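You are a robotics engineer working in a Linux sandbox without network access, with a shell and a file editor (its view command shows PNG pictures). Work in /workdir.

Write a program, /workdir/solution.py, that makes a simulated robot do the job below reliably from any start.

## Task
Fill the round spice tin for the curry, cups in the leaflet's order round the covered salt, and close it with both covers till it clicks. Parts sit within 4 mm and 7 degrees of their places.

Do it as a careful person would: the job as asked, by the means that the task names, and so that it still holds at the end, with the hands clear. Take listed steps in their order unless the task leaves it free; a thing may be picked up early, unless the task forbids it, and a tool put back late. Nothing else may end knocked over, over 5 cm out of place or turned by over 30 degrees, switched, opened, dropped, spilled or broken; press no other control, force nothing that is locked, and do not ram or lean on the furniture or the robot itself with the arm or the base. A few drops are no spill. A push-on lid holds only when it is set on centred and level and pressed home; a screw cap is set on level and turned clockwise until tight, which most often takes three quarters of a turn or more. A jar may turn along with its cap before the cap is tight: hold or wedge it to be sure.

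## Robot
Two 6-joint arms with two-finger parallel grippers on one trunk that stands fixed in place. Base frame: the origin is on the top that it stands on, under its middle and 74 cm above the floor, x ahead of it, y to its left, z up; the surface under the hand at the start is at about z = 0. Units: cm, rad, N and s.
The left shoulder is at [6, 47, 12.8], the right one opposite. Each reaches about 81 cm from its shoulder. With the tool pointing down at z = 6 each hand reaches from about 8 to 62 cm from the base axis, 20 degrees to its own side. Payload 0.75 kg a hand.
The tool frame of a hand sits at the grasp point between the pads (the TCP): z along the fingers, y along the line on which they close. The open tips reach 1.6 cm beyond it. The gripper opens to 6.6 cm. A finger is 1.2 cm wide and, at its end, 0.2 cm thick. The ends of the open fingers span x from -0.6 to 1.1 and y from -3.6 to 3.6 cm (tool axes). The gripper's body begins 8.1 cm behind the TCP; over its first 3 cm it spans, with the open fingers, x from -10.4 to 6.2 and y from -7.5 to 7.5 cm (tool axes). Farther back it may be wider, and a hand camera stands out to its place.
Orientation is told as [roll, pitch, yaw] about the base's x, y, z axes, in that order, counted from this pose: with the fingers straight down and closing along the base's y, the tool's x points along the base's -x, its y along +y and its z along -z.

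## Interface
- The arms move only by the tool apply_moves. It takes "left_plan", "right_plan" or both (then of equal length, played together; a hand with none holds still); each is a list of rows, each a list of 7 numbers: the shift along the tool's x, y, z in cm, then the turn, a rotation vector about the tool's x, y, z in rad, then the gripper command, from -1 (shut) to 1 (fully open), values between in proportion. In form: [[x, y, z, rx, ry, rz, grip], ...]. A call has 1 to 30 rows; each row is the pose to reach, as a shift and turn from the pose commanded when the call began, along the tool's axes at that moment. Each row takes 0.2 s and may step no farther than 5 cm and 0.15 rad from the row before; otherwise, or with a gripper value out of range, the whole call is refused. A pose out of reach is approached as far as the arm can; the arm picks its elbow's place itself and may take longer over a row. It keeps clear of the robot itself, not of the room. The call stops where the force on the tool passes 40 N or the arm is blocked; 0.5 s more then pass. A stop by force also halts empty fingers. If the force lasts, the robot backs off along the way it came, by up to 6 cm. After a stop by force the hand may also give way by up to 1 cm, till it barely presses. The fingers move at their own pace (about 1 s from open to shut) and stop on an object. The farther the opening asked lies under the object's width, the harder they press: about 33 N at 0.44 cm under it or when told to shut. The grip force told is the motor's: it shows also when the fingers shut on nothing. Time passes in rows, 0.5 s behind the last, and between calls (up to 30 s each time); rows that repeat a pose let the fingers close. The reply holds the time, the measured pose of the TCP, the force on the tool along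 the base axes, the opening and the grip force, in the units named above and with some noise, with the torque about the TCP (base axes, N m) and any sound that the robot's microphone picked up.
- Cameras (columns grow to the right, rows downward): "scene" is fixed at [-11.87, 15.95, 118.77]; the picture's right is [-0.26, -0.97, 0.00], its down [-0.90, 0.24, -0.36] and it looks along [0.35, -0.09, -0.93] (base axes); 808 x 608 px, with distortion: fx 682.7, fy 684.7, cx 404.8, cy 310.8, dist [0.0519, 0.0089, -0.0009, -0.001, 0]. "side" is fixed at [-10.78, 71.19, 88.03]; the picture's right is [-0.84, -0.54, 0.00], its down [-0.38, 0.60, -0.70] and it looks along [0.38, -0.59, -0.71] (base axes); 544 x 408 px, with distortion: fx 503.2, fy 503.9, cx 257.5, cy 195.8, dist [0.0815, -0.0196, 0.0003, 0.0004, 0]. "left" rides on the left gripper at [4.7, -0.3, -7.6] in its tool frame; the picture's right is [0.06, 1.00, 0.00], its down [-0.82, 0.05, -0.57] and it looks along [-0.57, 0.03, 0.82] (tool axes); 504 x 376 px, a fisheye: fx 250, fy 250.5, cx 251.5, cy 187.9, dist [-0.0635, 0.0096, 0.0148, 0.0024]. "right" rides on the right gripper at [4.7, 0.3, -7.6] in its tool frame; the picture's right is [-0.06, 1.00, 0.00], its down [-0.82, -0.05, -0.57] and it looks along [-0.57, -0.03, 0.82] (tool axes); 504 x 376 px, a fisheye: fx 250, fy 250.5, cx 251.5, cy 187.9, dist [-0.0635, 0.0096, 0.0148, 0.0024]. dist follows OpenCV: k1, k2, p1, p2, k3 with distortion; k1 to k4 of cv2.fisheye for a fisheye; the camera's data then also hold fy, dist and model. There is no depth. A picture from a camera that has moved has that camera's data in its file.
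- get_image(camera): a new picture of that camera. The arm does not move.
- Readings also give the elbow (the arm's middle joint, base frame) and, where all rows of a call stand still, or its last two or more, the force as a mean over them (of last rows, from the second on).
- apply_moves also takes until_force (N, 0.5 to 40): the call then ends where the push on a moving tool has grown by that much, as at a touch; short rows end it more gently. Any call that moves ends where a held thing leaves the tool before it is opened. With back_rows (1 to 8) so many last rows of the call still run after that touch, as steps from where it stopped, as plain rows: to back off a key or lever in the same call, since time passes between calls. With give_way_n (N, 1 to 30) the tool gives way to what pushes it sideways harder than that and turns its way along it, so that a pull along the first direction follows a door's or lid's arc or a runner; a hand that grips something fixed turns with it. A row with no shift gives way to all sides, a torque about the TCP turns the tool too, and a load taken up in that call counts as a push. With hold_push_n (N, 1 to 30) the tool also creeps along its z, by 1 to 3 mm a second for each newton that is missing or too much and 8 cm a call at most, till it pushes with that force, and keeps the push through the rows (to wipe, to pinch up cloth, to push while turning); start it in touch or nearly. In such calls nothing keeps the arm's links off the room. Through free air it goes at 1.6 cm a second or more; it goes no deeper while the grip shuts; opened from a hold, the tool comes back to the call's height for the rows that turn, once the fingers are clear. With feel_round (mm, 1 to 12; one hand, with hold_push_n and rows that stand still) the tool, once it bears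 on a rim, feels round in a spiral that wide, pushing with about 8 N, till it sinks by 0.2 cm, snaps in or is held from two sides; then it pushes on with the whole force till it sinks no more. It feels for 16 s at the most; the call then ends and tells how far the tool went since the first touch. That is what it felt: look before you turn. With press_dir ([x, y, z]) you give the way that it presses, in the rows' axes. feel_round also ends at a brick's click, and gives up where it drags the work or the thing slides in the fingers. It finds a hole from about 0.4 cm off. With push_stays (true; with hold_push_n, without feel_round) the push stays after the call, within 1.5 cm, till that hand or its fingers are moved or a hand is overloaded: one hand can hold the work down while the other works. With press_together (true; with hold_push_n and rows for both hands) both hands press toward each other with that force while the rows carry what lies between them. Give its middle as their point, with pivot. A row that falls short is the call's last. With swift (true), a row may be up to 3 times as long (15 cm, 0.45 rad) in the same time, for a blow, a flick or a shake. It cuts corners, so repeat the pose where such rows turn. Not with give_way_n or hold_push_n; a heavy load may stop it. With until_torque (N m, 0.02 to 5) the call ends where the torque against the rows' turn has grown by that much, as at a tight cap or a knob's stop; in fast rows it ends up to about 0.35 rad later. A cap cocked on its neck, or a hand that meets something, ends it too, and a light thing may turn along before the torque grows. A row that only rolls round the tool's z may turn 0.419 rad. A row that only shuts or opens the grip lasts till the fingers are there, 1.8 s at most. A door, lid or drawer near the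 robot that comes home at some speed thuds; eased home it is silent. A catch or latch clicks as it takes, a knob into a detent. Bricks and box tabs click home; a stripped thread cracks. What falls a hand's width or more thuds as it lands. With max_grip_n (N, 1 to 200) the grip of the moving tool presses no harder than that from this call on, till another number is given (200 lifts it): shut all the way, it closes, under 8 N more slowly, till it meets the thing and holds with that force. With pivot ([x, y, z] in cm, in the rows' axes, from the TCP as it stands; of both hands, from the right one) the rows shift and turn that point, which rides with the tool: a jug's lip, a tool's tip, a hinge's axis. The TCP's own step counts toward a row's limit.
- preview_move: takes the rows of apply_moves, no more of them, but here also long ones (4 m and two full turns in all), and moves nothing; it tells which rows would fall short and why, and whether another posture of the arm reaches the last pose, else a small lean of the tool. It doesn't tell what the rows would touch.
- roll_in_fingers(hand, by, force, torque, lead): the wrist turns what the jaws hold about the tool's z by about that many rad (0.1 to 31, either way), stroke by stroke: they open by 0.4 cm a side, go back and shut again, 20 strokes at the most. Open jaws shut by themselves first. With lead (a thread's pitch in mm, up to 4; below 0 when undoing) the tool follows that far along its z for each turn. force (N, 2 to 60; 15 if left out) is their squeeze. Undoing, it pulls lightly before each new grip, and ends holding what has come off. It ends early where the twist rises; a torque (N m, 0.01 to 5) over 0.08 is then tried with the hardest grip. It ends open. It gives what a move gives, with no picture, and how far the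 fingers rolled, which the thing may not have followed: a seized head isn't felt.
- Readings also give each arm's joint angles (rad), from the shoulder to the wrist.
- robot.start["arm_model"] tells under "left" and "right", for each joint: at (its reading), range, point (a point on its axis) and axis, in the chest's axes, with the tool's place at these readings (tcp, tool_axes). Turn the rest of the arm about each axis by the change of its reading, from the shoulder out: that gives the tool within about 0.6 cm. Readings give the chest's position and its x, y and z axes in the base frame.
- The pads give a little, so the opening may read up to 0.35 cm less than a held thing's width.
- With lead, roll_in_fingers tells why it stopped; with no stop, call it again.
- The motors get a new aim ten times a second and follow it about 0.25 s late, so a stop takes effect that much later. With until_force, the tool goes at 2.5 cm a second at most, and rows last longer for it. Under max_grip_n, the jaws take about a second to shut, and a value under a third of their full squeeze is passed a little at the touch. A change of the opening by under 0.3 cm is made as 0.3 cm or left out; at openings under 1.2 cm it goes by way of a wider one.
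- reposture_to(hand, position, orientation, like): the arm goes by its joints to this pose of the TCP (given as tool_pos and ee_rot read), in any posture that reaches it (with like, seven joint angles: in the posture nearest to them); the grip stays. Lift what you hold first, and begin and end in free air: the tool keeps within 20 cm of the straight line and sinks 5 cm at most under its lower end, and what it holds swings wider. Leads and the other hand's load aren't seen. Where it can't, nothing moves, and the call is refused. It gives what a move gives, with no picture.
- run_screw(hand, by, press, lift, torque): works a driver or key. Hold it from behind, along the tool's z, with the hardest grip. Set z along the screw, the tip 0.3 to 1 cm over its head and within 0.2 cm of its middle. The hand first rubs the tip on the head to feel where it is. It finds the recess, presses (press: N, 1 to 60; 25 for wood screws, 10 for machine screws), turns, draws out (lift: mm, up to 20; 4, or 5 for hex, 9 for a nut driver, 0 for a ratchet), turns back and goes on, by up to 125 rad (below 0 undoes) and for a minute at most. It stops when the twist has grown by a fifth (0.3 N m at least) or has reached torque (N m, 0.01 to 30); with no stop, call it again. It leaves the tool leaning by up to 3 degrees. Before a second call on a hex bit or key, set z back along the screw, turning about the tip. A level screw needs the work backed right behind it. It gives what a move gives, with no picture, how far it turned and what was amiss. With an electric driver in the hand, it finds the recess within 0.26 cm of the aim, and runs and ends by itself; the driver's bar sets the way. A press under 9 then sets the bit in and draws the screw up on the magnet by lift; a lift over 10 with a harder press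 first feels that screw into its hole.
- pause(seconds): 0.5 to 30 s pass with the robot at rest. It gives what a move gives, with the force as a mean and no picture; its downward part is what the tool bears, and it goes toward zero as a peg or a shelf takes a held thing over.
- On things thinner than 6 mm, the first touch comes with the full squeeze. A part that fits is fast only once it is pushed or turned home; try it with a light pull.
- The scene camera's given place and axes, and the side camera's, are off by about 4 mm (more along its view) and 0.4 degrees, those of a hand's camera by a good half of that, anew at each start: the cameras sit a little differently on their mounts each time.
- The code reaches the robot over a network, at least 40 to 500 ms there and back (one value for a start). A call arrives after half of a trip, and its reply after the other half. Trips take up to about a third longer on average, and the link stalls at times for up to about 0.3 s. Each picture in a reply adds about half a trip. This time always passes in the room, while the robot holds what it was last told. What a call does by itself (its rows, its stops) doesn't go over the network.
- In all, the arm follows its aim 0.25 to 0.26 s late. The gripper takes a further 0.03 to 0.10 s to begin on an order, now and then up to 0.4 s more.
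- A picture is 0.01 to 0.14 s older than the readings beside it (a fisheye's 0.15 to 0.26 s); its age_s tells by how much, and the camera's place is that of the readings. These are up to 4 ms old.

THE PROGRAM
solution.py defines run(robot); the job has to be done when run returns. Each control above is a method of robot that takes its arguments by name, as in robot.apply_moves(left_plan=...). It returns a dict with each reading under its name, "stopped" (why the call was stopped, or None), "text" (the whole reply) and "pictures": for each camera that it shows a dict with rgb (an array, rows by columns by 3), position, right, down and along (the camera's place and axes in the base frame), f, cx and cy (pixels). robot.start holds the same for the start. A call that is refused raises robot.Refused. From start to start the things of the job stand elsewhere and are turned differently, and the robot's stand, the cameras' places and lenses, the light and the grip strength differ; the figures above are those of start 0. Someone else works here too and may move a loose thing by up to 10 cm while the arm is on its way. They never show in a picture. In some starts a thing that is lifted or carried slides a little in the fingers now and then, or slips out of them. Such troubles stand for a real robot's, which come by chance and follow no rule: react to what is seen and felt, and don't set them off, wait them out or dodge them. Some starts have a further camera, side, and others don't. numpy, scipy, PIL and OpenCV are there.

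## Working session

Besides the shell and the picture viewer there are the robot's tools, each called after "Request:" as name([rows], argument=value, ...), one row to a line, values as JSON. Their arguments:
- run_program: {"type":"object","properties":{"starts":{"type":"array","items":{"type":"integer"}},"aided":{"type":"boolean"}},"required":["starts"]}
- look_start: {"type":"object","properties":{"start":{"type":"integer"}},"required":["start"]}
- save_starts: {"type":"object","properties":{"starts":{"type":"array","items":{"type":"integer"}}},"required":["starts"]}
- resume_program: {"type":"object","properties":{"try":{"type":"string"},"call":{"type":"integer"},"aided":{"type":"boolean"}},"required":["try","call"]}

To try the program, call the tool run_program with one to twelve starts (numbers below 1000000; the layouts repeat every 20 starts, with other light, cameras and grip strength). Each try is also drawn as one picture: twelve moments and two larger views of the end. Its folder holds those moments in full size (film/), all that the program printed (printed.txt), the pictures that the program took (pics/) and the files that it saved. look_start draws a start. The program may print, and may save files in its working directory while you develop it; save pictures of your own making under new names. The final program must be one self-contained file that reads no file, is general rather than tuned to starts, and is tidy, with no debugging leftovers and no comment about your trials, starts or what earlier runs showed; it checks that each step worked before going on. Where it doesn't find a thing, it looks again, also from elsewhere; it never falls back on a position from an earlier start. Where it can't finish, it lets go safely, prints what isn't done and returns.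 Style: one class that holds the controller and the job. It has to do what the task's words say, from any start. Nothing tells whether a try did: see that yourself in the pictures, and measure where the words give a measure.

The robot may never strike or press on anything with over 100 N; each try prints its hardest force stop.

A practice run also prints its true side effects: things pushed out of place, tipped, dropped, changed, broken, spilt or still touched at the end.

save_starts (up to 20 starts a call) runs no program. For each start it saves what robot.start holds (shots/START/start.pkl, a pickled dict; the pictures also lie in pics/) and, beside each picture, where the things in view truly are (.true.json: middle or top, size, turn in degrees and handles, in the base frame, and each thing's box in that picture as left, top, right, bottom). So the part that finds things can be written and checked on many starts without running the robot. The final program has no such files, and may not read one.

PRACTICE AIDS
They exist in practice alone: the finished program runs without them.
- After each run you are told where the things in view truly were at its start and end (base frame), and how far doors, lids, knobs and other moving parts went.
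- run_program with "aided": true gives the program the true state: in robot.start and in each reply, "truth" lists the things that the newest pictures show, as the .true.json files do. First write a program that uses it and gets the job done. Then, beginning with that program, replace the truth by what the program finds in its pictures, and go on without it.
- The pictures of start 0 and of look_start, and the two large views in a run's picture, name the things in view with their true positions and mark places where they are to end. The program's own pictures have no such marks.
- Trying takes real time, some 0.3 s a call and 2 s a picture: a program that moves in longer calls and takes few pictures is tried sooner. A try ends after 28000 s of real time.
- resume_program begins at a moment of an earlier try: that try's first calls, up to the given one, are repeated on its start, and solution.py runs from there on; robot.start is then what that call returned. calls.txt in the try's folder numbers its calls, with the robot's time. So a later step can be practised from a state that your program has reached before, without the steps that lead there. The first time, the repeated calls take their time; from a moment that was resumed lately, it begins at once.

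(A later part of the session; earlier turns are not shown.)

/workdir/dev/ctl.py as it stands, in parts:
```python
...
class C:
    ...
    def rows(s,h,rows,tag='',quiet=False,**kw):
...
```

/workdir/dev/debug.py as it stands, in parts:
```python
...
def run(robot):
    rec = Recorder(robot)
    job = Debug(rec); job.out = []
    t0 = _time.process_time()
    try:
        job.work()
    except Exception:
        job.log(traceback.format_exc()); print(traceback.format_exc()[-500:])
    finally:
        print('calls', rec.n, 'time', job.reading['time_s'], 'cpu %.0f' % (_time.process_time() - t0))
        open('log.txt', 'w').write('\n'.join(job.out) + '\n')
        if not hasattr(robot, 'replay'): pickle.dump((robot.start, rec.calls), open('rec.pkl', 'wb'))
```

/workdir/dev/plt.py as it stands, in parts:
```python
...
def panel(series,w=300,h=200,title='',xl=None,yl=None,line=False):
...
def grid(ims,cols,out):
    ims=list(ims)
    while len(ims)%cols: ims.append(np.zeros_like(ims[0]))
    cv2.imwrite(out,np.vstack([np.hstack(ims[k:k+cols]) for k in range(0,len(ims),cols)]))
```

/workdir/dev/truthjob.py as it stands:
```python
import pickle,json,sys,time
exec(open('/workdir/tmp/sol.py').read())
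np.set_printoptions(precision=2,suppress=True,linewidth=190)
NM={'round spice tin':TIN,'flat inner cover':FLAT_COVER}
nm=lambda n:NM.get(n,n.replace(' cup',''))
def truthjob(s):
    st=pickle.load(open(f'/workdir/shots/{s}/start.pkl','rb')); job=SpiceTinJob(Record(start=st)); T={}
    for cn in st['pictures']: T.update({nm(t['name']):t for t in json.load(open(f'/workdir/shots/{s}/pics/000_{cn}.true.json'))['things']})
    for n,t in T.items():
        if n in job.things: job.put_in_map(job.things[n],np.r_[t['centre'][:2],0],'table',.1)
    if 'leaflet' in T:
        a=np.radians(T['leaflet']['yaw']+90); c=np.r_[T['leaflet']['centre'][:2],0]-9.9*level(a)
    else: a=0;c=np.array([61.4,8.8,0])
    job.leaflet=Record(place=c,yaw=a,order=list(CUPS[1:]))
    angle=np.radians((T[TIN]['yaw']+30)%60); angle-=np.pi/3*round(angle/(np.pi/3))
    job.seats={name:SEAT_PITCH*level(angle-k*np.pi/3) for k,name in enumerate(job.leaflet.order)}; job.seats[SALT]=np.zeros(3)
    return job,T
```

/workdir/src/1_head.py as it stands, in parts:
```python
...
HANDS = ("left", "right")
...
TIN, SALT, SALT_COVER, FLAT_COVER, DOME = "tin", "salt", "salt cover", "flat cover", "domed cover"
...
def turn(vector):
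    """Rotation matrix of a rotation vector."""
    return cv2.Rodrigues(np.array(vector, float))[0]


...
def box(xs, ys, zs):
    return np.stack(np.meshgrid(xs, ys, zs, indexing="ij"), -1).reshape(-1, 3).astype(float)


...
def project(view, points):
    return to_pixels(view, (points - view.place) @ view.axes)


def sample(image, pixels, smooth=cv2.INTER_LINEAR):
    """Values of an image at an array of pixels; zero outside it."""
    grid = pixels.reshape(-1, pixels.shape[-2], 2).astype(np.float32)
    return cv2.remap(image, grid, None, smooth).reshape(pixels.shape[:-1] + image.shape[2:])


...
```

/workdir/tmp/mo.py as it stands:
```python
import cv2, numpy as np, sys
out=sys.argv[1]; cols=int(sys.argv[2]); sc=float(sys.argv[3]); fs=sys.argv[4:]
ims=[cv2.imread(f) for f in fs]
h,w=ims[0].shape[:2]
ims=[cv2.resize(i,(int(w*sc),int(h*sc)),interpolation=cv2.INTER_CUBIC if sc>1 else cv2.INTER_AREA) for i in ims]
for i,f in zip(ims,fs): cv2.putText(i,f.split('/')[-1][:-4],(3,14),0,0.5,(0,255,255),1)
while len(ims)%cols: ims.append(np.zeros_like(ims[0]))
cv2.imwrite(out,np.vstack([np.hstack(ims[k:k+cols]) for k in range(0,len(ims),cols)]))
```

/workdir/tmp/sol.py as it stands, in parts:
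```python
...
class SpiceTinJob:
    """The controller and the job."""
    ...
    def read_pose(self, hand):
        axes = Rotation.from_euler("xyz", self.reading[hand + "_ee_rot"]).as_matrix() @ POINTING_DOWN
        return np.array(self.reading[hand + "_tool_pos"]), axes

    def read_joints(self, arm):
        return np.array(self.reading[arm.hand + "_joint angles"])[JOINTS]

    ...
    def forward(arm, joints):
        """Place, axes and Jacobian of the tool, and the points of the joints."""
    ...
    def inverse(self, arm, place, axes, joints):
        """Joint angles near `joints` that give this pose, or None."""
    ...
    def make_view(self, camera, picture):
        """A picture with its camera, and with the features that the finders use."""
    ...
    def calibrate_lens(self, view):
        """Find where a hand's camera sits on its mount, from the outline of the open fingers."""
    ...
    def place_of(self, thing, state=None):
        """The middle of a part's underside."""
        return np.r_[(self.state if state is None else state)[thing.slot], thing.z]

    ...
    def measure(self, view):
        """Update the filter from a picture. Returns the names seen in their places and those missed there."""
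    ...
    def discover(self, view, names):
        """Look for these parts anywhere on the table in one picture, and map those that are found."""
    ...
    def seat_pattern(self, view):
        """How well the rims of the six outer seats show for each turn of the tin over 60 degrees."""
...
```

```bash
cd /workdir; head -90 runs/005_start8/log.txt | cut -c1-190
```

```text
   1    4.9   move l 12 by [-5.6  28.68 -0.48] err [-0.12  0.13  0.08] [-0.9  0.4  0.3] F [6. 1. 2.] op 6.59 b [ 18  -4   5 -13 -12  13]
   2    9.3   move r 17 by [ -4.92 -43.3   -0.5 ] err [-0.06  0.06 -0.31] [ 1.4  0.2 -0.2] F [ 6. -1.  2.] op 6.59 b [ 18  -4  -7 -23   2  15]
   3    9.3  look scene 11  
   4    9.3  look side 8  
   5    9.3  look left 3  inn [-0.16  0.1   0.07]
   6    9.3  look right 3  inn [-0.22 -0.   -0.06]
   7   15.2   move l 17 by [ -1.67 -42.64  -6.12] err [-0.43 -0.47 -0.16] [ 0.3 -1.2 -0.4] F [-3.  6. -2.] op 6.59 b [-6 -8  6 10 -4 -9]
   8   15.2  look left 4  inn [-0.12 -0.04 -0.02]
   9   18.1   move l 8 by [0.55 0.5  0.18] err [ 0.01  0.22 -0.11] [ 0.2  0.1 -0. ] F [-4.  5. -3.] op 6.59 b [-4 -6 -2 10 -3 -6]
  10   18.1  look left 6  inn [-0.01 -0.05  0.02]
  10   18.1 PICK salt [ 21.05 -19.77   0.  ] right cost 0.1 lean 5 shift 0.00 head 61
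  11   23.1   move l 17 by [ 2.03 42.28  6.09] err [-0.03  0.09 -0.02] [-1.2 -0.3 -0.1] F [6. 1. 2.] op 6.59 b [ 18  -5  -3 -12  -2  18]
  12   27.0   move r 14 by [-8.01 32.12 -9.51] err [-0.22 -0.08  0.39] [-0.2 -1.5  0.6] F [ 0. -1.  3.] op 6.59 b [ -4  13 -11   6  -1  -7]
  13   27.0  look right 4  inn [0.06 0.06 0.02]
  14   29.7   move r 7 by [ 0.16 -0.   -6.21] err [0.23 0.22 0.06] [ 0.4 -0.1  0.1] F [0. 1. 3.] op 6.59 b [ 0  9 -5  3  3  0]
  15   31.4   move r 3 by [-0.23 -0.22 -0.06] err [-0.   -0.   -0.09] [-0.2 -0.  -0.1] F [ 4.  5. -1.] op 6.59 b [-1  5 -4  6  3 -4]
  16   31.4  look right 2  inn [-0.03  0.03 -0.03]
  17   33.5   move r 4 by [ 0.03 -0.02 -2.28] err [ 0.02  0.12 -0.  ] [0.1 0.1 0.2] F [-0.  1.  4.] op 6.59 b [0 2 0 2 2 3]
  18   35.1   move r 3 by [-0.02 -0.12  0.  ] err [ 0.01 -0.03 -0.12] [-0.   0.  -0.4] F [ 4.  6. -2.] op 6.59 b [ 0 -1 -2  2  6 -3]
  19   36.8   move r 3 by [-0.01  0.03  0.12] err [-0.14 -0.05  0.08] [-0.1  0.1  0.2] F [ 0.  0. -5.] op 6.59 b [-3  3 -3  3  1 -3]
  20   38.4   move r 3 by [ 0.14  0.05 -0.08] err [0.15 0.13 0.13] [ 0.3 -0.3 -0.1] F [-3. -5.  0.] op 6.59 b [-2  5  0  5  5 -5]
  21   40.0   move r 3 by [-0.15 -0.13 -0.13] err [-0.15 -0.08 -0.12] [-0.3  0.2  0.2] F [0. 1. 2.] op 6.59 b [-4  2 -2  3  2 -3]
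  22   41.7   move r 3 by [0.15 0.08 0.12] err [0.27 0.04 0.05] [-0.  -0.3 -0.1] F [-1. -1. -3.] op 6.59 b [ 0  0  2  9  2 -4]
  23   41.7  look right 1 missed {'tin'} inn [-0.05 -0.02  0.1 ]
  24   43.6    TEXT {'max_grip_n': 20} [] None
  24   43.6   fingers 0 -> 5.55 18.4 shift [0.05 0.1  0.06]
  25   43.6  look right 0 missed {'tin'} inn [ 0. -0. -0.] HELD 0.99 off [ 0.78 -0.1   4.01] at [ 21.25 -19.89   0.01] tilt [0.4 1. ] true [21.1, -19.7] [0.0, 3.4] 0
  26   45.9   move r 5 by [-0.27 -0.13  1.79] err [-0.25 -0.19 -0.24] [-0.3  0.5  0.1] F [ 0.  0. -6.] op 5.55 b [-1 -2 -4  2  1  1]
  27   45.9  look right 1  inn [-0.   -0.01 -0.04] HELD 0.93 off [ 0.77 -0.09  4.02] at [ 20.68 -20.24   1.51] tilt [1.3 1.4] true [20.6, -20.0] [1.6, 5.1] 1
  28   48.7   move r 7 by [0.24 0.2  6.48] err [ 0.04  0.07 -0.09] [0.1 0.1 0. ] F [ 0.  0. -6.] op 5.55 b [ 1 -5 -4 -1  5  4]
  29   48.7  look right 3  inn [ 0.01 -0.05  0.  ] HELD 0.94 off [ 0.78 -0.09  4.01] at [ 20.99 -19.97   7.91] tilt [0.9 0.5] true [20.9, -19.8] [8.0, 11.4] 0
  29   48.7 PUT salt [31.92  1.52  0.35] head 62
  30   52.4   move r 12 by [10.86 21.45  0.29] err [ 0.01 -0.16  0.18] [-0.3  0.  -0.4] F [ -6. -11.  -4.] op 5.55 b [ 2 -3 -2  2 -5 -2]
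  31   52.4  look right 3  inn [ 0.12  0.02 -0.11] HELD 0.90 off [ 0.72 -0.08  4.07] at [32.06  1.41  8.22] tilt [-0.3  0. ] true [31.8, 1.4] [8.4, 11.9] 1
  32   54.4   move r 3 by [-0.13  0.11 -0.72] err [0.02 0.23 0.05] [ 0.5 -0.2  0.4] F [2. 2. 3.] op 5.55 b [ 1 -4  2  1  2  5]
  33   56.2   move r 4 by [-0.02 -0.23 -2.95] err [-0.01 -0.08  0.01] [-0.3 -0.1 -0.2] F [1. 2. 2.] op 5.55 b [-1 -4  2  6 -2  0]
  34   57.9   move r 3 by [ 0.01  0.08 -0.21] err [-0.04  0.02 -0.03] [ 0.   0.1 -0.1] F [1. 2. 2.] op 5.55 b [-1 -4  2  4 -1 -2]
  35   57.9  look right 3  inn [ 0.    0.   -0.01] HELD 0.96 off [ 0.69 -0.08  4.1 ] at [31.89  1.57  4.33] tilt [-0.1 -0.4] true [31.6, 1.6] [4.6, 8.0] 0
  36   60.0   move r 4 by [ 0.03 -0.03 -2.44] err [ 0.12 -0.04  0.05] [ 0.1 -0.4  0. ] F [1. 2. 2.] op 5.55 b [ 0 -1 -3  8  5 -2]
  37   61.6   move r 3 by [-0.12  0.04 -0.05] err [-0.25  0.07  0.  ] [-0.1  0.3  0.3] F [ -6. -11.  -2.] op 5.55 b [-3 -2  0  5 -1  0]
  38   63.3   move r 3 by [ 0.25 -0.07 -0.  ] err [ 0.15 -0.13  0.02] [-0.3  0.  -0.3] F [-1. -3. -0.] op 5.55 b [-1 -4  4  7 -8 -3]
  39   64.9   move r 3 by [-0.15  0.13 -0.02] err [-0.08  0.13 -0.06] [0.3 0.2 0.1] F [3. 5. 0.] op 5.55 b [-1 -6  5  2 -4 -2]
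  40   66.5   move r 3 by [ 0.08 -0.13  0.06] err [ 0.14 -0.27 -0.31] [-0.5 -0.   0.1] F [ 5.  9. -1.] op 5.55 b [ 2 -7 -3  6 -2  3]
  41   68.2   move r 3 by [-0.14  0.27  0.31] err [-0.16  0.08  0.12] [ 0.   0.2 -0.1] F [ 0. -1. -2.] op 5.55 b [ 0 -7  1  3 -8  0]
  42   68.2  look right 2  inn [ 0.02 -0.01 -0.03] HELD 0.95 off [ 0.72 -0.09  4.08] at [31.74  1.57  2.01] tilt [0.3 0.2] true [31.5, 1.6] [2.3, 5.7] 0
  43   70.1   move r 3 by [ 0.15 -0.06 -0.31] err [0.19 0.08 0.03] [ 0.3 -0.3  0. ] F [ 4.  9. -0.] op 5.55 b [ 1 -8  4  5 -3  2]
  44   71.8   move r 3 by [-0.19 -0.08 -0.03] err [-0.17 -0.15 -0.26] [-0.4  0.3  0.1] F [ 5.  9. -0.] op 5.55 b [ 0 -9 -4  4 -3  2]
  45   73.5   move r 3 by [0.17 0.15 0.26] err [0.2  0.16 0.36] [ 0.4 -0.2 -0.3] F [-2. -4. -4.] op 5.55 b [ 2 -9  9  5 -8 -2]
  46   75.1   move r 3 by [-0.2  -0.16 -0.36] err [-0.14  0.2  -0.02] [0.4 0.1 0.3] F [ 3.  5. -1.] op 5.55 b [ 0 -9  8  0 -1  1]
  47   76.8   move r 3 by [ 0.14 -0.2   0.02] err [-0.04 -0.23 -0.09] [-0.6 -0.  -0.1] F [ 1.  4. -2.] op 5.55 b [-1 -7  2  5 -6 -2]
  48   78.4   move r 3 by [0.04 0.23 0.09] err [0.08 0.05 0.11] [ 0.2 -0.  -0.2] F [-3. -5. -2.] op 5.55 b [ 0 -7  5  4 -5 -4]
  49   80.6   move r 6 by [-0.08 -0.05 -1.56] err [ 0.04 -0.01  0.13] [ 0.4 -0.3  0.1] F [2. 2. 2.] op 5.55 b [ 0 -7  5  4 -5 -4]
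  50   80.6  look right 0 missed {'flat cover'} inn [-0.   -0.    0.01] HELD 0.89 off [ 0.81 -0.04  3.98] at [31.88  1.47  0.48] tilt [0.9 0. ] true [31.7, 1.6] [0.6, 4.1] 1
  51   82.2   fingers 6.1 -> 6.14 0.1 shift [-0.05 -0.   -0.05]
  52   83.8   move r 5 by [0. 0. 2.] err [-0.1  -0.16 -0.8 ] [-0.9  0.4  0.3] F [-1. -1. -4.] op 6.14 b [  0 -20   2   5  -7   1]
  53   86.2   move r 7 by [0.1  0.16 6.65] err [-0.03  0.14  0.25] [ 0.3  0.  -0.3] F [ 3.  5. -1.] op 6.14 b [ -1 -21  12   3 -12  -5]
  54   86.2  look right 4  inn [ 0.01 -0.02  0.  ]
  54   86.2 DONE salt off [-0.04 -0.01  0.  ]
  54   86.2 PICK curry leaf [-3.45 33.22  0.  ] left cost 0.5 lean 10 shift 0.00 head -124
  55   92.1   move r 21 by [ -2.44 -53.72   9.43] err [-0.26 -0.2  -0.16] [ 1.  -0.9  0.5] F [ 6. -1.  2.] op 6.14 b [ 27  -6  -5 -18   2  32]
  56   96.8   move l 18 by [-32.57 -18.6   -9.96] err [ 0.13 -0.06 -0.03] [-1.2 -1.2 -0.2] F [-2. -4.  2.] op 6.59 b [-15   0  -8  25   1 -22]
  57   96.8  look left 1  inn [-0.02 -0.03  0.03]
  58   99.3   move l 6 by [-0.1   0.1  -5.81] err [-0.   -0.12 -0.01] [ 0.3 -0.3  0.3] F [-0.  1.  4.] op 6.59 b [-13 -12  -1  27  -1 -25]
  59   99.3  look left 1  inn [-0.03  0.01  0.01]
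  60  101.4   move l 4 by [ 0.03  0.11 -2.39] err [ 0.1  -0.1   0.07] [0.1 0.2 0.6] F [1. 0. 4.] op 6.59 b [  1 -10   1  20  -4 -18]
  61  103.0   move l 3 by [-0.1   0.1  -0.07] err [ 0.07  0.07 -0.1 ] [-0.1 -0.4 -0.2] F [ 1. -0.  4.] op 6.59 b [ -7 -12  -2  31  -2 -29]
  62  104.7   move l 3 by [-0.07 -0.07  0.1 ] err [ 0.05  0.09 -0.09] [ 0.2 -0.  -0.2] F [-1. -1. -5.] op 6.59 b [ -4 -13  -5  27  -2 -20]
  63  106.3   move l 3 by [-0.05 -0.09  0.09] err [-0.13 -0.13  0.21] [-0.3  0.4 -0.2] F [-0. -2. -5.] op 6.59 b [ -2  -8   0  23  -3 -12]
  64  108.0   move l 3 by [ 0.13  0.13 -0.21] err [ 0.12  0.14 -0.17] [-0.1 -0.3 -0.1] F [0. 1. 4.] op 6.59 b [ -8  -6  -8  30   1 -21]
  65  109.6   move l 3 by [-0.12 -0.14  0.17] err [-0.02 -0.03  0.08] [0.1 0.1 0.3] F [ 3.  4. -2.] op 6.59 b [ -6  -6  -5  28  -3 -24]
  66  109.6  look left 1  inn [0.   0.   0.02]
  67  111.7    TEXT {'max_grip_n': 20} [] None
  67  111.7   fingers 0 -> 5.4 18.3 shift [-0.03  0.05  0.02]
  68  111.7  look left 0  inn [ 0.  0. -0.] HELD 0.94 off [0.75 0.03 3.9 ] at [-3.39 33.23  0.04] tilt [-1.2  1.2] true [-3.6, 33.3] [0.0, 3.5] 0
  69  114.0   move l 5 by [ 0.05 -0.02  1.89] err [-0.08 -0.13  0.09] [-0.3  0.3 -0.3] F [-1. -1. -5.] op 5.4 b [ -3  -5  -3  25   1 -14]
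  70  114.0  look left 0  inn [ 0.  0. -0.] HELD 0.95 off [0.75 0.04 3.9 ] at [-3.44 33.03  2.02] tilt [-1.   1.9] true [-3.6, 33.1] [2.0, 5.5] 1
  71  116.7   move l 7 by [0.08 0.13 6.11] err [-0.29  0.25 -0.07] [ 0.   0.1 -0.4] F [-0. -2. -4.] op 5.4 b [-27  -3  -6  26   3 -31]
  72  116.7  look left 0  inn [ 0.    0.   -0.01] HELD 0.92 off [0.71 0.04 3.93] at [-3.65 33.41  8.04] tilt [-1.   1.8] true [-3.8, 33.5] [8.0, 11.5] 1
  72  116.7 PUT curry leaf [38.1   0.27  0.35] head -16
  73  123.2   move l 26 by [ 41.15 -32.92   0.16] err [ 0.91  0.77 -0.17] [-0.1  0.7 -0.2] F [-6.  9. -3.] op 5.4 b [  0  -1 -15  10   7   0]
  74  123.2  look left 4  inn [-0.12 -0.05 -0.07] HELD 0.89 off [ 0.76 -0.08  3.96] at [38.04  1.02  7.93] tilt [1.7 1.6] true [37.9, 1.2] [7.9, 11.6] 2
  75  125.2   move l 3 by [-0.79 -0.72 -0.42] err [-0.12 -0.13  0.12] [ 0.   0.4 -0.2] F [-6. 10. -3.] op 5.4 b [-1 -6  0  4 -5  4]
  76  127.2   move l 5 by [ 0.12  0.13 -3.02] err [ 0.24 -0.16 -0.1 ] [-0.2 -0.2  0.4] F [ 1. -2.  2.] op 5.4 b [  1 -15  11   6  -3  -1]
  77  128.9   move l 3 by [ 0.5   0.01 -0.1 ] err [-0.18  0.07  0.08] [0.1 0.2 0. ] F [-6.  9. -2.] op 5.4 b [ -1 -11   7   4  -8  -2]
  78  130.5   move l 3 by [ 0.18 -0.07 -0.08] err [ 0.15 -0.14  0.06] [-0.1 -0.2  0.1] F [-2.  4.  0.] op 5.4 b [ -1 -17  20   6 -11  -4]
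  79  132.1   move l 3 by [-0.15  0.14 -0.06] err [-0.11  0.09 -0.5 ] [0.4 0.5 0.1] F [ 3. -6. -1.] op 5.4 b [  0 -22  14   3  -9  -6]
  80  133.8   move l 3 by [ 0.11 -0.09  0.5 ] err [ 0.04  0.14 -0.13] [ 0.3 -0.2 -0.4] F [  7. -10.  -0.] op 5.4 b [  0 -19   4   8  -4   1]
  81  135.4   move l 3 by [-0.04 -0.14  0.13] err [-0.17  0.05 -0.07] [-0.1  0.4  0.3] F [-0.  1. -1.] op 5.4 b [  0 -17  -3   2  -3  -3]
  82  137.0   move l 3 by [ 0.17 -0.05  0.07] err [-0.01 -0.07  0.33] [-0.  -0.4 -0.2] F [-6. 10. -2.] op 5.4 b [ -3 -14   2   7  -7  -2]
  83  137.0  look left 3  inn [-0.01 -0.    0.01] HELD 0.93 off [ 0.75 -0.06  3.97] at [38.13  0.19  4.73] tilt [-0.7  0.2] true [37.9, 0.3] [4.8, 8.3] 1
```

View /workdir/runs/005_start8/film.png

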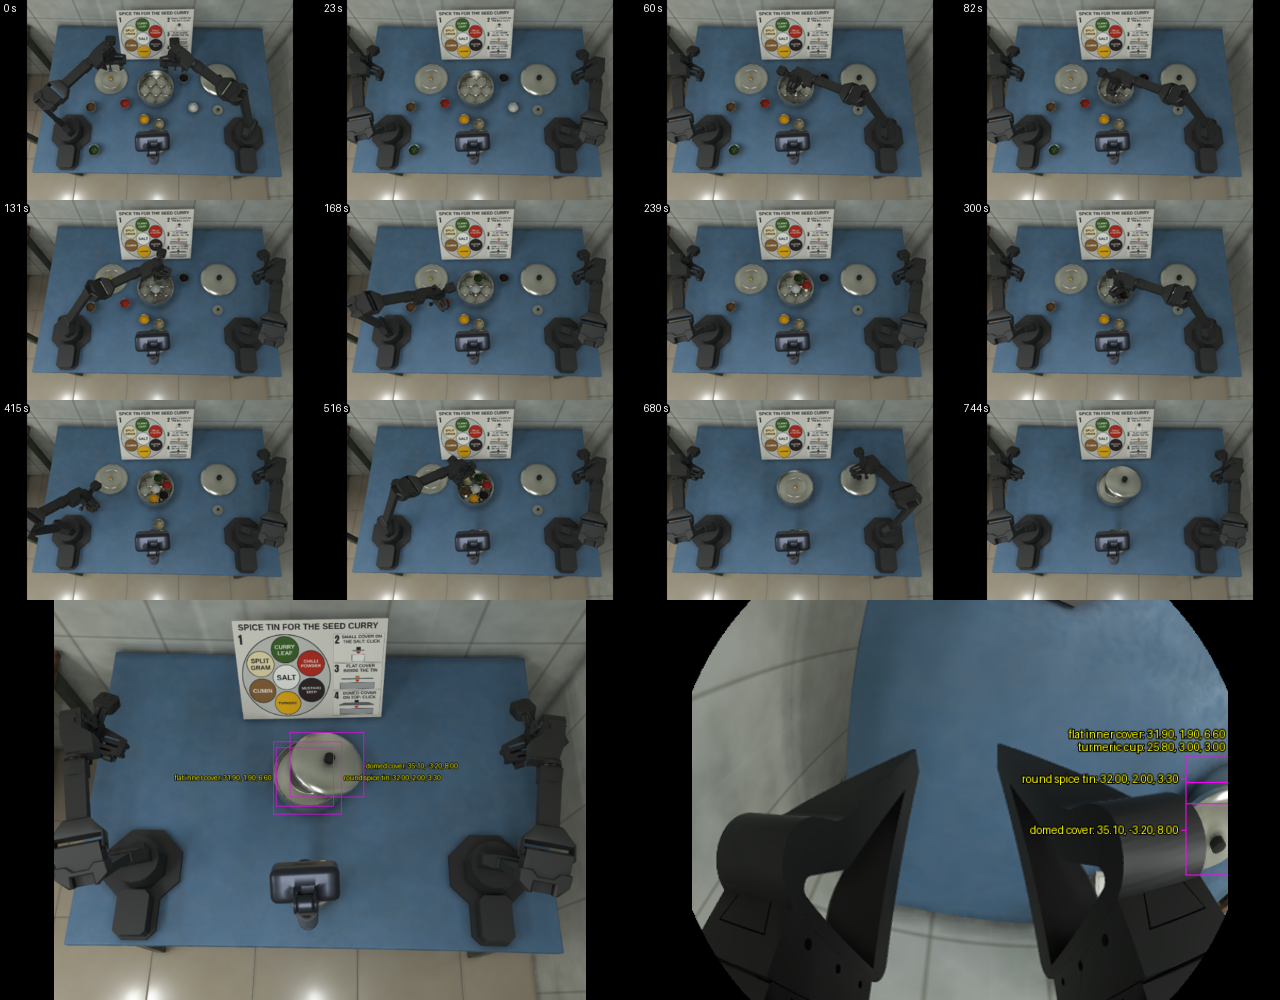

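```bash
cd /workdir; grep -v "  move" runs/005_start8/log.txt | sed -n '30,400p' | grep -E "HELD|PUT|DONE|TEXT|fingers" | awk '/PUT/{p=1} /DONE/{print; p=0} p' | cut -c1-210 | grep -v max_grip
```

```text
  72  116.7 PUT curry leaf [38.1   0.27  0.35] head -16
  74  123.2  look left 4  inn [-0.12 -0.05 -0.07] HELD 0.89 off [ 0.76 -0.08  3.96] at [38.04  1.02  7.93] tilt [1.7 1.6] true [37.9, 1.2] [7.9, 11.6] 2
  83  137.0  look left 3  inn [-0.01 -0.    0.01] HELD 0.93 off [ 0.75 -0.06  3.97] at [38.13  0.19  4.73] tilt [-0.7  0.2] true [37.9, 0.3] [4.8, 8.3] 1
  87  142.4  look left 1  inn [-0.01  0.   -0.01] HELD 0.99 off [ 0.78 -0.06  3.96] at [38.09  0.17  1.91] tilt [0.4 0.3] true [37.9, 0.3] [2.0, 5.4] 0
  95  154.8  look left 1  inn [-0.01 -0.02 -0.01] HELD 0.91 off [ 0.83 -0.04  3.92] at [38.27  0.09  1.2 ] tilt [0.3 0.2] true [38.1, 0.2] [1.3, 4.7] 0
  96  157.3   fingers 6.1 -> 6.1 0.0 shift [ 0.04 -0.05 -0.01]
  99  161.4 DONE curry leaf off [ 0.53 -0.23  0.  ]
 121  193.7 PUT chilli powder [33.85 -4.43  0.35] head -92
 123  197.6  look left 4 missed {'salt'} inn [-0.07  0.07 -0.09] HELD 1.00 off [ 1.02 -0.06  3.96] at [33.66 -3.57  8.09] tilt [0.6 0. ] true [33.7, -3.6] [8.2, 11.7] 0
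 130  208.2  look left 3 missed {'salt', 'curry leaf'} inn [ 0.02 -0.05  0.04] HELD 1.00 off [ 1.01 -0.08  3.97] at [33.76 -4.48  4.59] tilt [-0.1  0.1] true [33.8, -4.4] [4.7, 8.1] 0
 137  218.6  look left 3 missed {'curry leaf'} inn [-0.03 -0.04  0.01] HELD 1.00 off [ 1.04 -0.07  3.93] at [33.69 -4.52  1.99] tilt [-0.  -0.4] true [33.7, -4.5] [2.1, 5.5] 0
 142  226.1  look left 2 missed {'curry leaf', 'mustard seed'} inn [-0.02  0.01 -0.01] HELD 0.98 off [ 1.11 -0.07  3.93] at [33.81 -4.66  1.18] tilt [-0.3 -0.6] true [33.8, -4.6] [1.3, 4.8] 1
 143  228.8   fingers 6.1 -> 6.1 0.0 shift [ 0.03 -0.01  0.  ]
 146  232.6 DONE chilli powder off [0.01 0.02 0.  ]
 165  265.7 PUT mustard seed [27.65 -3.25  0.35] head 39
 167  268.8  look right 4 missed {'curry leaf'} inn [0.03 0.01 0.04] HELD 0.85 off [0.31 0.09 3.42] at [28.03 -2.78  9.02] tilt [2.2 0.5] true [28.1, -2.7] [8.8, 12.4] 2
 176  282.7  look right 3 missed {'curry leaf'} inn [-0.01 -0.    0.02] HELD 0.98 off [0.06 0.06 3.57] at [27.9  -3.18  4.32] tilt [-3.5 -1.1] true [27.7, -3.2] [4.0, 8.0] 4
 183  293.1  look right 2 missed {'curry leaf', 'chilli powder'} inn [ 0.   -0.   -0.02] HELD 0.86 off [0.13 0.11 3.55] at [27.37 -3.36  1.67] tilt [1.2 0.1] true [27.3, -3.3] [1.5, 5.3] 3
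 191  305.5  look right 2 missed {'curry leaf', 'chilli powder'} inn [ 0.01  0.02 -0.01] HELD 0.88 off [0.1  0.08 3.52] at [27.76 -3.    1.28] tilt [-1.3 -0.8] true [27.6, -3.0] [1.2, 4.9] 3
 192  307.3   fingers 6.1 -> 6.1 0.0 shift [-0.04 -0.09 -0.67]
 195  311.4 DONE mustard seed off [-0. -0.  0.]
 218  350.3 PUT turmeric [25.66  2.71  0.35] head -21
 220  354.1  look left 3 missed {'mustard seed', 'chilli powder'} inn [-0.09 -0.   -0.07] HELD 0.93 off [0.45 0.04 3.92] at [26.25  2.87  8.54] tilt [ 0.6 -2.6] true [26.3, 2.8] [8.5, 11.9] 0
 230  369.4  look left 2 missed {'curry leaf', 'chilli powder'} inn [0.02 0.03 0.11] HELD 0.94 off [0.34 0.05 3.94] at [25.78  2.58  4.73] tilt [-2.3  0.8] true [25.7, 2.6] [4.4, 8.2] 3
 237  379.8  look left 3 missed {'curry leaf', 'chilli powder'} inn [-0.1   0.04  0.  ] HELD 0.89 off [0.24 0.01 4.1 ] at [25.55  2.65  1.61] tilt [0.1 0.5] true [25.5, 2.7] [1.5, 5.2] 2
 243  389.0  look left 3 missed {'curry leaf', 'chilli powder'} inn [-0.03  0.02 -0.03] HELD 0.89 off [0.31 0.03 4.  ] at [25.61  2.58  1.28] tilt [0.1 0.3] true [25.6, 2.6] [1.2, 4.8] 2
 244  391.6   fingers 6.1 -> 6.14 0.1 shift [-0.02 -0.02  0.  ]
 247  395.7 DONE turmeric off [ 0.18 -0.24  0.  ]
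 264  420.0 PUT cumin [29.73  7.53  0.35] head -74
 266  424.3  look left 4 missed {'turmeric', 'mustard seed', 'chilli powder'} inn [-0.07  0.04  0.05] HELD 0.76 off [ 0.38 -0.11  3.91] at [29.78  7.42  7.76] tilt [ 3.9 -1.2] true [30.0, 7.3] [7.6, 11.2] 2
 276  439.9  look left 3 missed {'curry leaf', 'mustard seed', 'chilli powder'} inn [-0.   -0.03  0.02] HELD 0.87 off [ 0.21 -0.23  3.89] at [29.5   7.19  4.48] tilt [1.2 3.8] true [29.7, 7.4] [4.3, 8.0] 2
 283  450.3  look left 3 missed {'curry leaf', 'turmeric', 'mustard seed', 'chilli powder'} inn [-0.01  0.01 -0.02] HELD 0.83 off [0.19 0.04 3.97] at [29.91  7.65  1.93] tilt [-5.3 -2.7] true [29.8, 7.6] [1.7, 
 291  463.2  look left 4 missed {'curry leaf', 'turmeric', 'chilli powder'} inn [-0.    0.01 -0.01] HELD 0.88 off [0.2  0.03 3.79] at [30.09  7.3   1.22] tilt [-0.8  1.7] true [30.1, 7.4] [1.2, 4.8] 1
 292  466.2   fingers 6.1 -> 6.07 0.0 shift [-0.05  0.06  0.01]
 295  470.3 DONE cumin off [ 0. -0.  0.]
 311  493.0 PUT split gram [35.92  6.28  0.35] head 46
 313  497.6  look left 6 missed {'curry leaf'} inn [-0.08 -0.02 -0.02] HELD 0.79 off [1.04 0.2  3.68] at [34.8   5.52  9.62] tilt [8.3 3.2] true [35.2, 5.7] [9.3, 13.1] 3
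 323  513.3  look left 3 missed {'curry leaf', 'cumin'} inn [-0.02 -0.01  0.02] HELD 0.88 off [0.71 0.08 4.05] at [36.18  6.36  3.83] tilt [-4.2 -2.7] true [36.1, 6.4] [3.7, 7.8] 7
 329  522.1  look left 3 missed {'curry leaf', 'cumin'} inn [-0.03 -0.02  0.02] HELD 0.83 off [ 0.5  -0.02  4.22] at [36.14  6.36  1.65] tilt [-4.2  1.2] true [35.9, 6.4] [1.8, 5.7] 4
 337  534.7  look left 2 missed {'curry leaf', 'cumin'} inn [-0.    0.   -0.01] HELD 0.77 off [0.34 0.13 4.18] at [36.08  6.33  0.93] tilt [-0.3 -5.8] true [36.0, 6.1] [1.3, 4.7] 0
 338  537.3   fingers 6.1 -> 6.1 0.0 shift [ 0.03 -0.    0.  ]
 341  541.4 DONE split gram off [ 0.24 -0.08  0.  ]
 360  572.6 PUT salt cover [31.71  1.54  3.4 ] head 62
 362  577.3  look right 4 missed {'turmeric', 'mustard seed', 'cumin', 'chilli powder'} inn [-0.04 -0.07 -0.07] HELD 0.50 off [ 0.55 -0.06  2.47] at [31.74  1.39  7.84] tilt [0.3 0.5] true [31.8, 1.5] [7.7, 9.7
 367  584.5  look right 2 missed {'curry leaf', 'turmeric', 'mustard seed', 'chilli powder'} inn [-0.01 -0.   -0.02] HELD 0.89 off [ 0.57 -0.05  2.47] at [31.7   1.47  4.92] tilt [ 0.1 -0.1] true [31.8, 1.6] [4
 375  596.7  look right 1 missed {'curry leaf', 'chilli powder', 'mustard seed', 'turmeric', 'split gram'} inn [-0.01  0.01  0.02] HELD 0.98 off [ 0.57 -0.05  2.47] at [31.73  1.43  3.67] tilt [-0.9 -0.5] true 
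 376  600.1    TEXT {'hold_push_n': 28, 'press_dir': [0.08148797338484635, -0.04783868682304975, 0.9955255748782538]} ['heard: snap'] None
 377  600.1  look right 2 missed {'salt', 'curry leaf', 'mustard seed', 'split gram'} inn [-0.13  0.09  0.03] HELD 0.97 off [ 0.7  -0.04  2.19] at [31.86  1.97  3.44] tilt [0.  0.2] true [32.1, 2.0] [3.3, 5.2] 
 378  601.9   fingers 1.8 -> 1.81 1.4 shift [-0.04  0.11  0.01]
 381  605.8 DONE salt cover off [0.05 0.32 0.  ]
 396  631.0 PUT flat cover [31.69  1.51  5.4 ] head -61
 398  634.9  look left 1  inn [0.03 0.01 0.07] HELD 1.00 off [ 0.36 -0.1   2.18] at [31.31  2.11  8.35] tilt [-3.7  4.5] true [31.4, 2.2] [7.0, 11.3] 6
 405  645.2  look left 1  inn [-0.   -0.01  0.02] HELD 1.00 off [0.26 0.26 2.09] at [32.01  1.86  6.89] tilt [2.2 0.3] true [31.8, 1.8] [6.5, 8.6] 1
 413  657.5  look left 1  inn [ 0. -0.  0.] HELD 0.94 off [-0.46  0.87  1.43] at [32.6   1.28  6.91] tilt [ 5.8 -2.3] true [31.5, 1.5] [4.7, 9.3] 6
 414  660.4   fingers 1.9 -> 1.89 1.1 shift [ 0.33  0.18 -0.01]
 417  663.9 DONE flat cover off [-0.02 -0.03  0.  ]
 440  701.8 PUT domed cover [31.72  1.54  5.8 ] head 62
 442  706.8  look right 0  inn [ 0.04  0.02 -0.03] HELD 1.00 off [-0.02 -0.18  3.98] at [31.93  1.74  6.94] tilt [3.2 1.1] true [31.8, 1.5] [6.4, 11.8] 2
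 449  716.9  look right 0  inn [ 0.  0. -0.] HELD 0.72 off [-0.76 -0.91  3.93] at [32.7   1.77  7.27] tilt [ 4.  -1.2] true [31.5, 1.3] [6.7, 12.0] 3
 457  729.2  look right 0  inn [ 0.  0. -0.] HELD 0.75 off [-0.95 -0.9   3.93] at [31.86  1.8   6.42] tilt [ 0.3 -1.5] true [30.3, 1.2] [4.7, 12.1] 7
 458  732.6    TEXT {'hold_push_n': 28, 'press_dir': [0.14532653981200838, 0.039448273039497626, 0.9885970010982592]} [] None
 459  732.6  look right 0  inn [ 0.  0. -0.] HELD 0.76 off [-0.8  -0.95  3.99] at [31.91  1.93  6.39] tilt [-0.1 -1.8] true [30.4, 1.4] [4.6, 12.1] 7
 460  734.6   fingers 3.1 -> 3.03 0.1 shift [ 0.05  0.02 -0.03]
 463  738.0 DONE domed cover off [0.06 0.17 0.  ]
```

```bash
cd /workdir; cat > dev/fric.py <<'E'
exec(open('dev/truthjob.py').read())
sys.path.insert(0,'dev'); import plt
def lags(path):
    st,calls=pickle.load(open(path,'rb')); job=SpiceTinJob(Record(start=st)); cmd={h:job.read_pose(h) for h in HANDS}; D={h:[] for h in HANDS}
    for i,(name,kw,r) in enumerate(calls):
        if name!='apply_moves': continue
        h='left' if 'left_plan' in kw else 'right'; rows=np.array(kw[h+'_plan']); p,R=cmd[h]; cmd[h]=(p+R@rows[-1,:3],R@turn(rows[-1,3:6]))
        job.reading=r; a=job.arms[h]
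        if 'hold_push_n' in kw or r['stopped']: return job,D
        q=job.inverse(a,*job.read_pose(h),job.read_joints(a)); qc=job.inverse(a,*cmd[h],q)
        J=job.forward(a,q)[2].copy(); J[:3]/=100
        tau=J.T@np.r_[r.get(h+'_mean force',r[h+'_contact_force']),r[h+'_ft_torque']]
        D[h].append((i,q,qc,tau,job.read_joints(a),r[h+'_grasp_force']))
    return job,D
if __name__=='__main__':
    job,D=lags(sys.argv[1]); ims=[]
    for h in HANDS:
        q=np.array([d[1] for d in D[h]]); qc=np.array([d[2] for d in D[h]]); tau=np.array([d[3] for d in D[h]])
        dq=np.diff(q,axis=0); lag=(qc-q)[1:]
        ims+=[plt.panel([(np.clip(dq[:,j],-.03,.03),lag[:,j])],w=250,title=f'{h[0]}{j}',yl=(-.03,.03)) for j in range(6)]
        ims+=[plt.panel([(lag[:,j],tau[1:,j])],w=250,title=f'tau{j}') for j in range(6)]
        print(h,[round(float(np.polyfit(lag[:,j],tau[1:,j],1)[0]),1) for j in range(6)])
    plt.grid(ims,6,'tmp/a.png')
E
python dev/fric.py runs/005_start8/rec.pkl
```

```text
Traceback (most recent call last):
  File "/workdir/dev/fric.py", line 16, in <module>
    job,D=lags(sys.argv[1]); ims=[]
          ~~~~^^^^^^^^^^^^^
  File "/workdir/dev/fric.py", line 4, in lags
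    st,calls=pickle.load(open(path,'rb')); job=SpiceTinJob(Record(start=st)); cmd={h:job.read_pose(h) for h in HANDS}; D={h:[] for h in HANDS}
                         ~~~~^^^^^^^^^^^
FileNotFoundError: [Errno 2] No such file or directory: 'runs/005_start8/rec.pkl'
```

View /workdir/tmp/a.png

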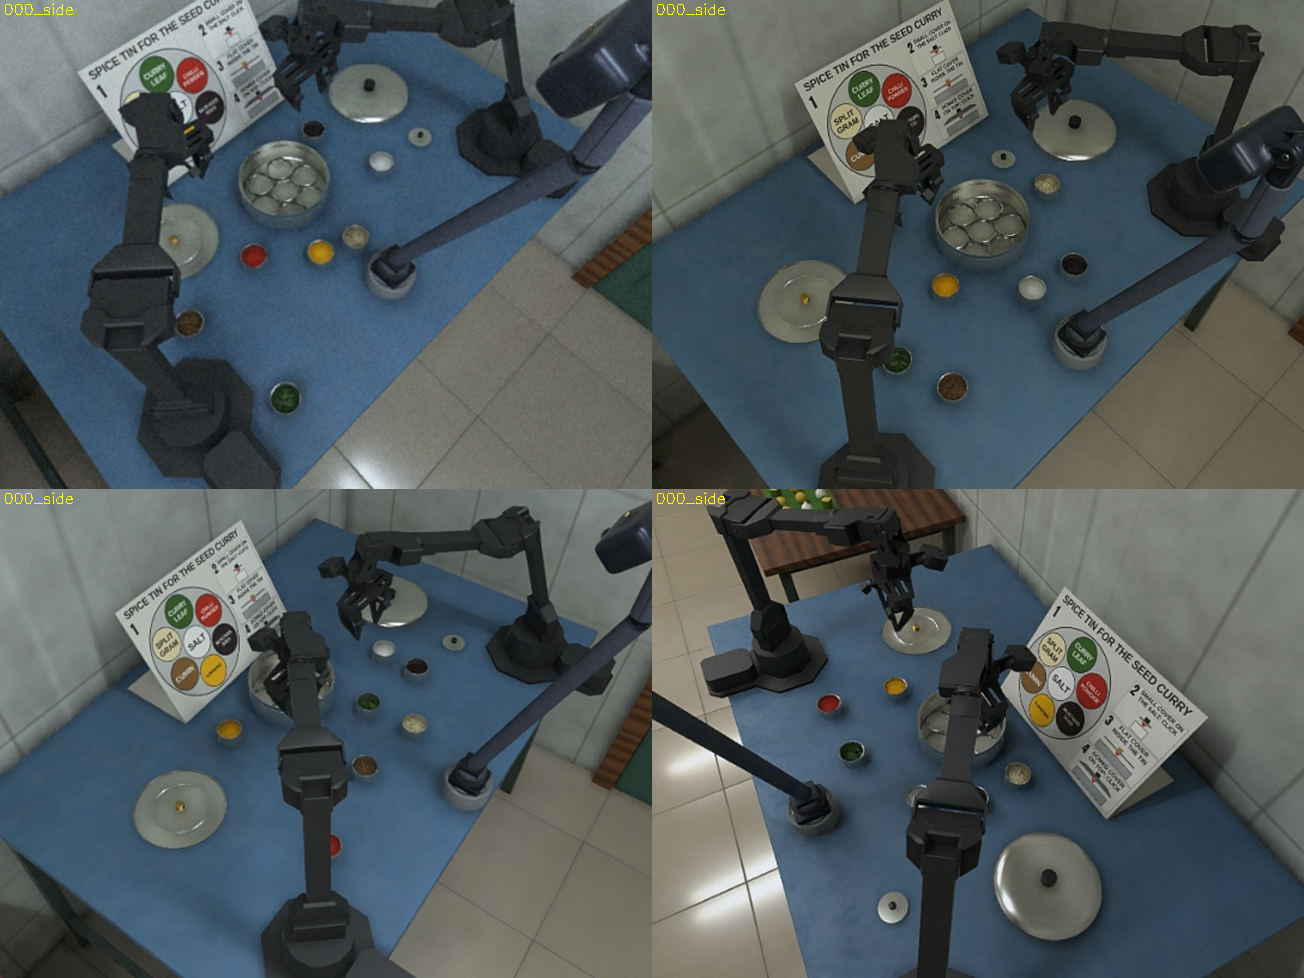

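```bash
cd /workdir; sed -i "s/if not hasattr(robot, 'replay'):/if type(robot).__name__ != 'Replay':/" dev/debug.py; ls runs/005_start8 runs/005_start8/pics | head -24; head -3 runs/005_start8/calls.txt; cd runs/005_start8/pics; python ../../../tmp/mo.py ../../../tmp/a.png 3 1 $(ls *.png | grep -E "^0*(8|10|31|42|87|176|237|283|329)_")
```

```text
runs/005_start8:
calls.txt
film
film.png
log.txt
pics
printed.txt
solution.py

runs/005_start8/pics:
000_left.json
000_left.png
000_right.json
000_right.png
000_scene.json
000_scene.png
000_side.json
000_side.png
004_scene.json
004_scene.png
005_side.json
005_side.png
006_left.json
006_left.png
1 4.9 s apply_moves
2 9.3 s apply_moves
3 9.5 s get_image
```

View /workdir/tmp/a.png

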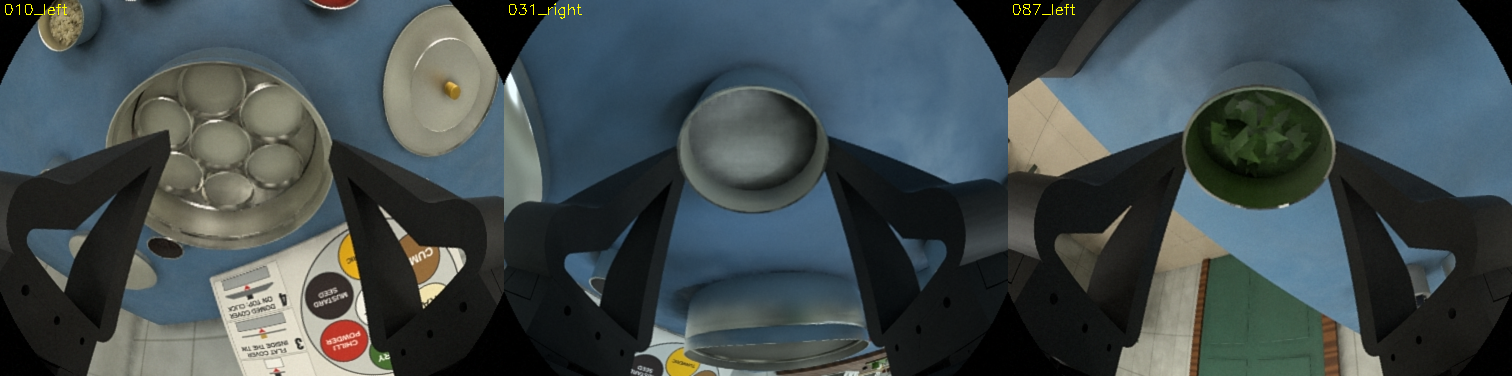

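```bash
cd /workdir; cat > dev/t_seat.py <<'E'
exec(open('dev/truthjob.py').read())
sys.path.insert(0,'dev'); import plt
ims=[];tiles=[]
for s in range(20):
    st=pickle.load(open(f'shots/{s}/start.pkl','rb')); job=SpiceTinJob(Record(start=st)); T=truthjob(s)[1]; ser=[]
    for cn in('scene','side','left','right'):
        v=job.make_view(cn,st['pictures'][cn])
        if v.arm: job.calibrate_lens(v)
        seen,missed=job.measure(v); seen|=set(job.discover(v,[n for n,t in job.things.items() if t.where is None]))
        q=job.seat_pattern(v) if TIN in seen else np.zeros(120)
        ser.append(((np.arange(120)/2-T[TIN]['yaw'])%60-30,q))
        if TIN in seen and cn in('scene','left','right') and len(tiles)<24:
            g=project(v,job.place_of(job.things[TIN])+box(np.linspace(11,-11,200),np.linspace(11,-11,200),[1.2])).reshape(200,200,2)
            tiles.append(sample(st['pictures'][cn]['rgb'],g,cv2.INTER_CUBIC)[...,::-1])
    ims.append(plt.panel(ser,w=240,h=140,title=str(s)))
plt.grid(ims,5,'tmp/a.png'); plt.grid(tiles,6,'tmp/b.png')
E
python dev/t_seat.py
```

```text
(no output)
```

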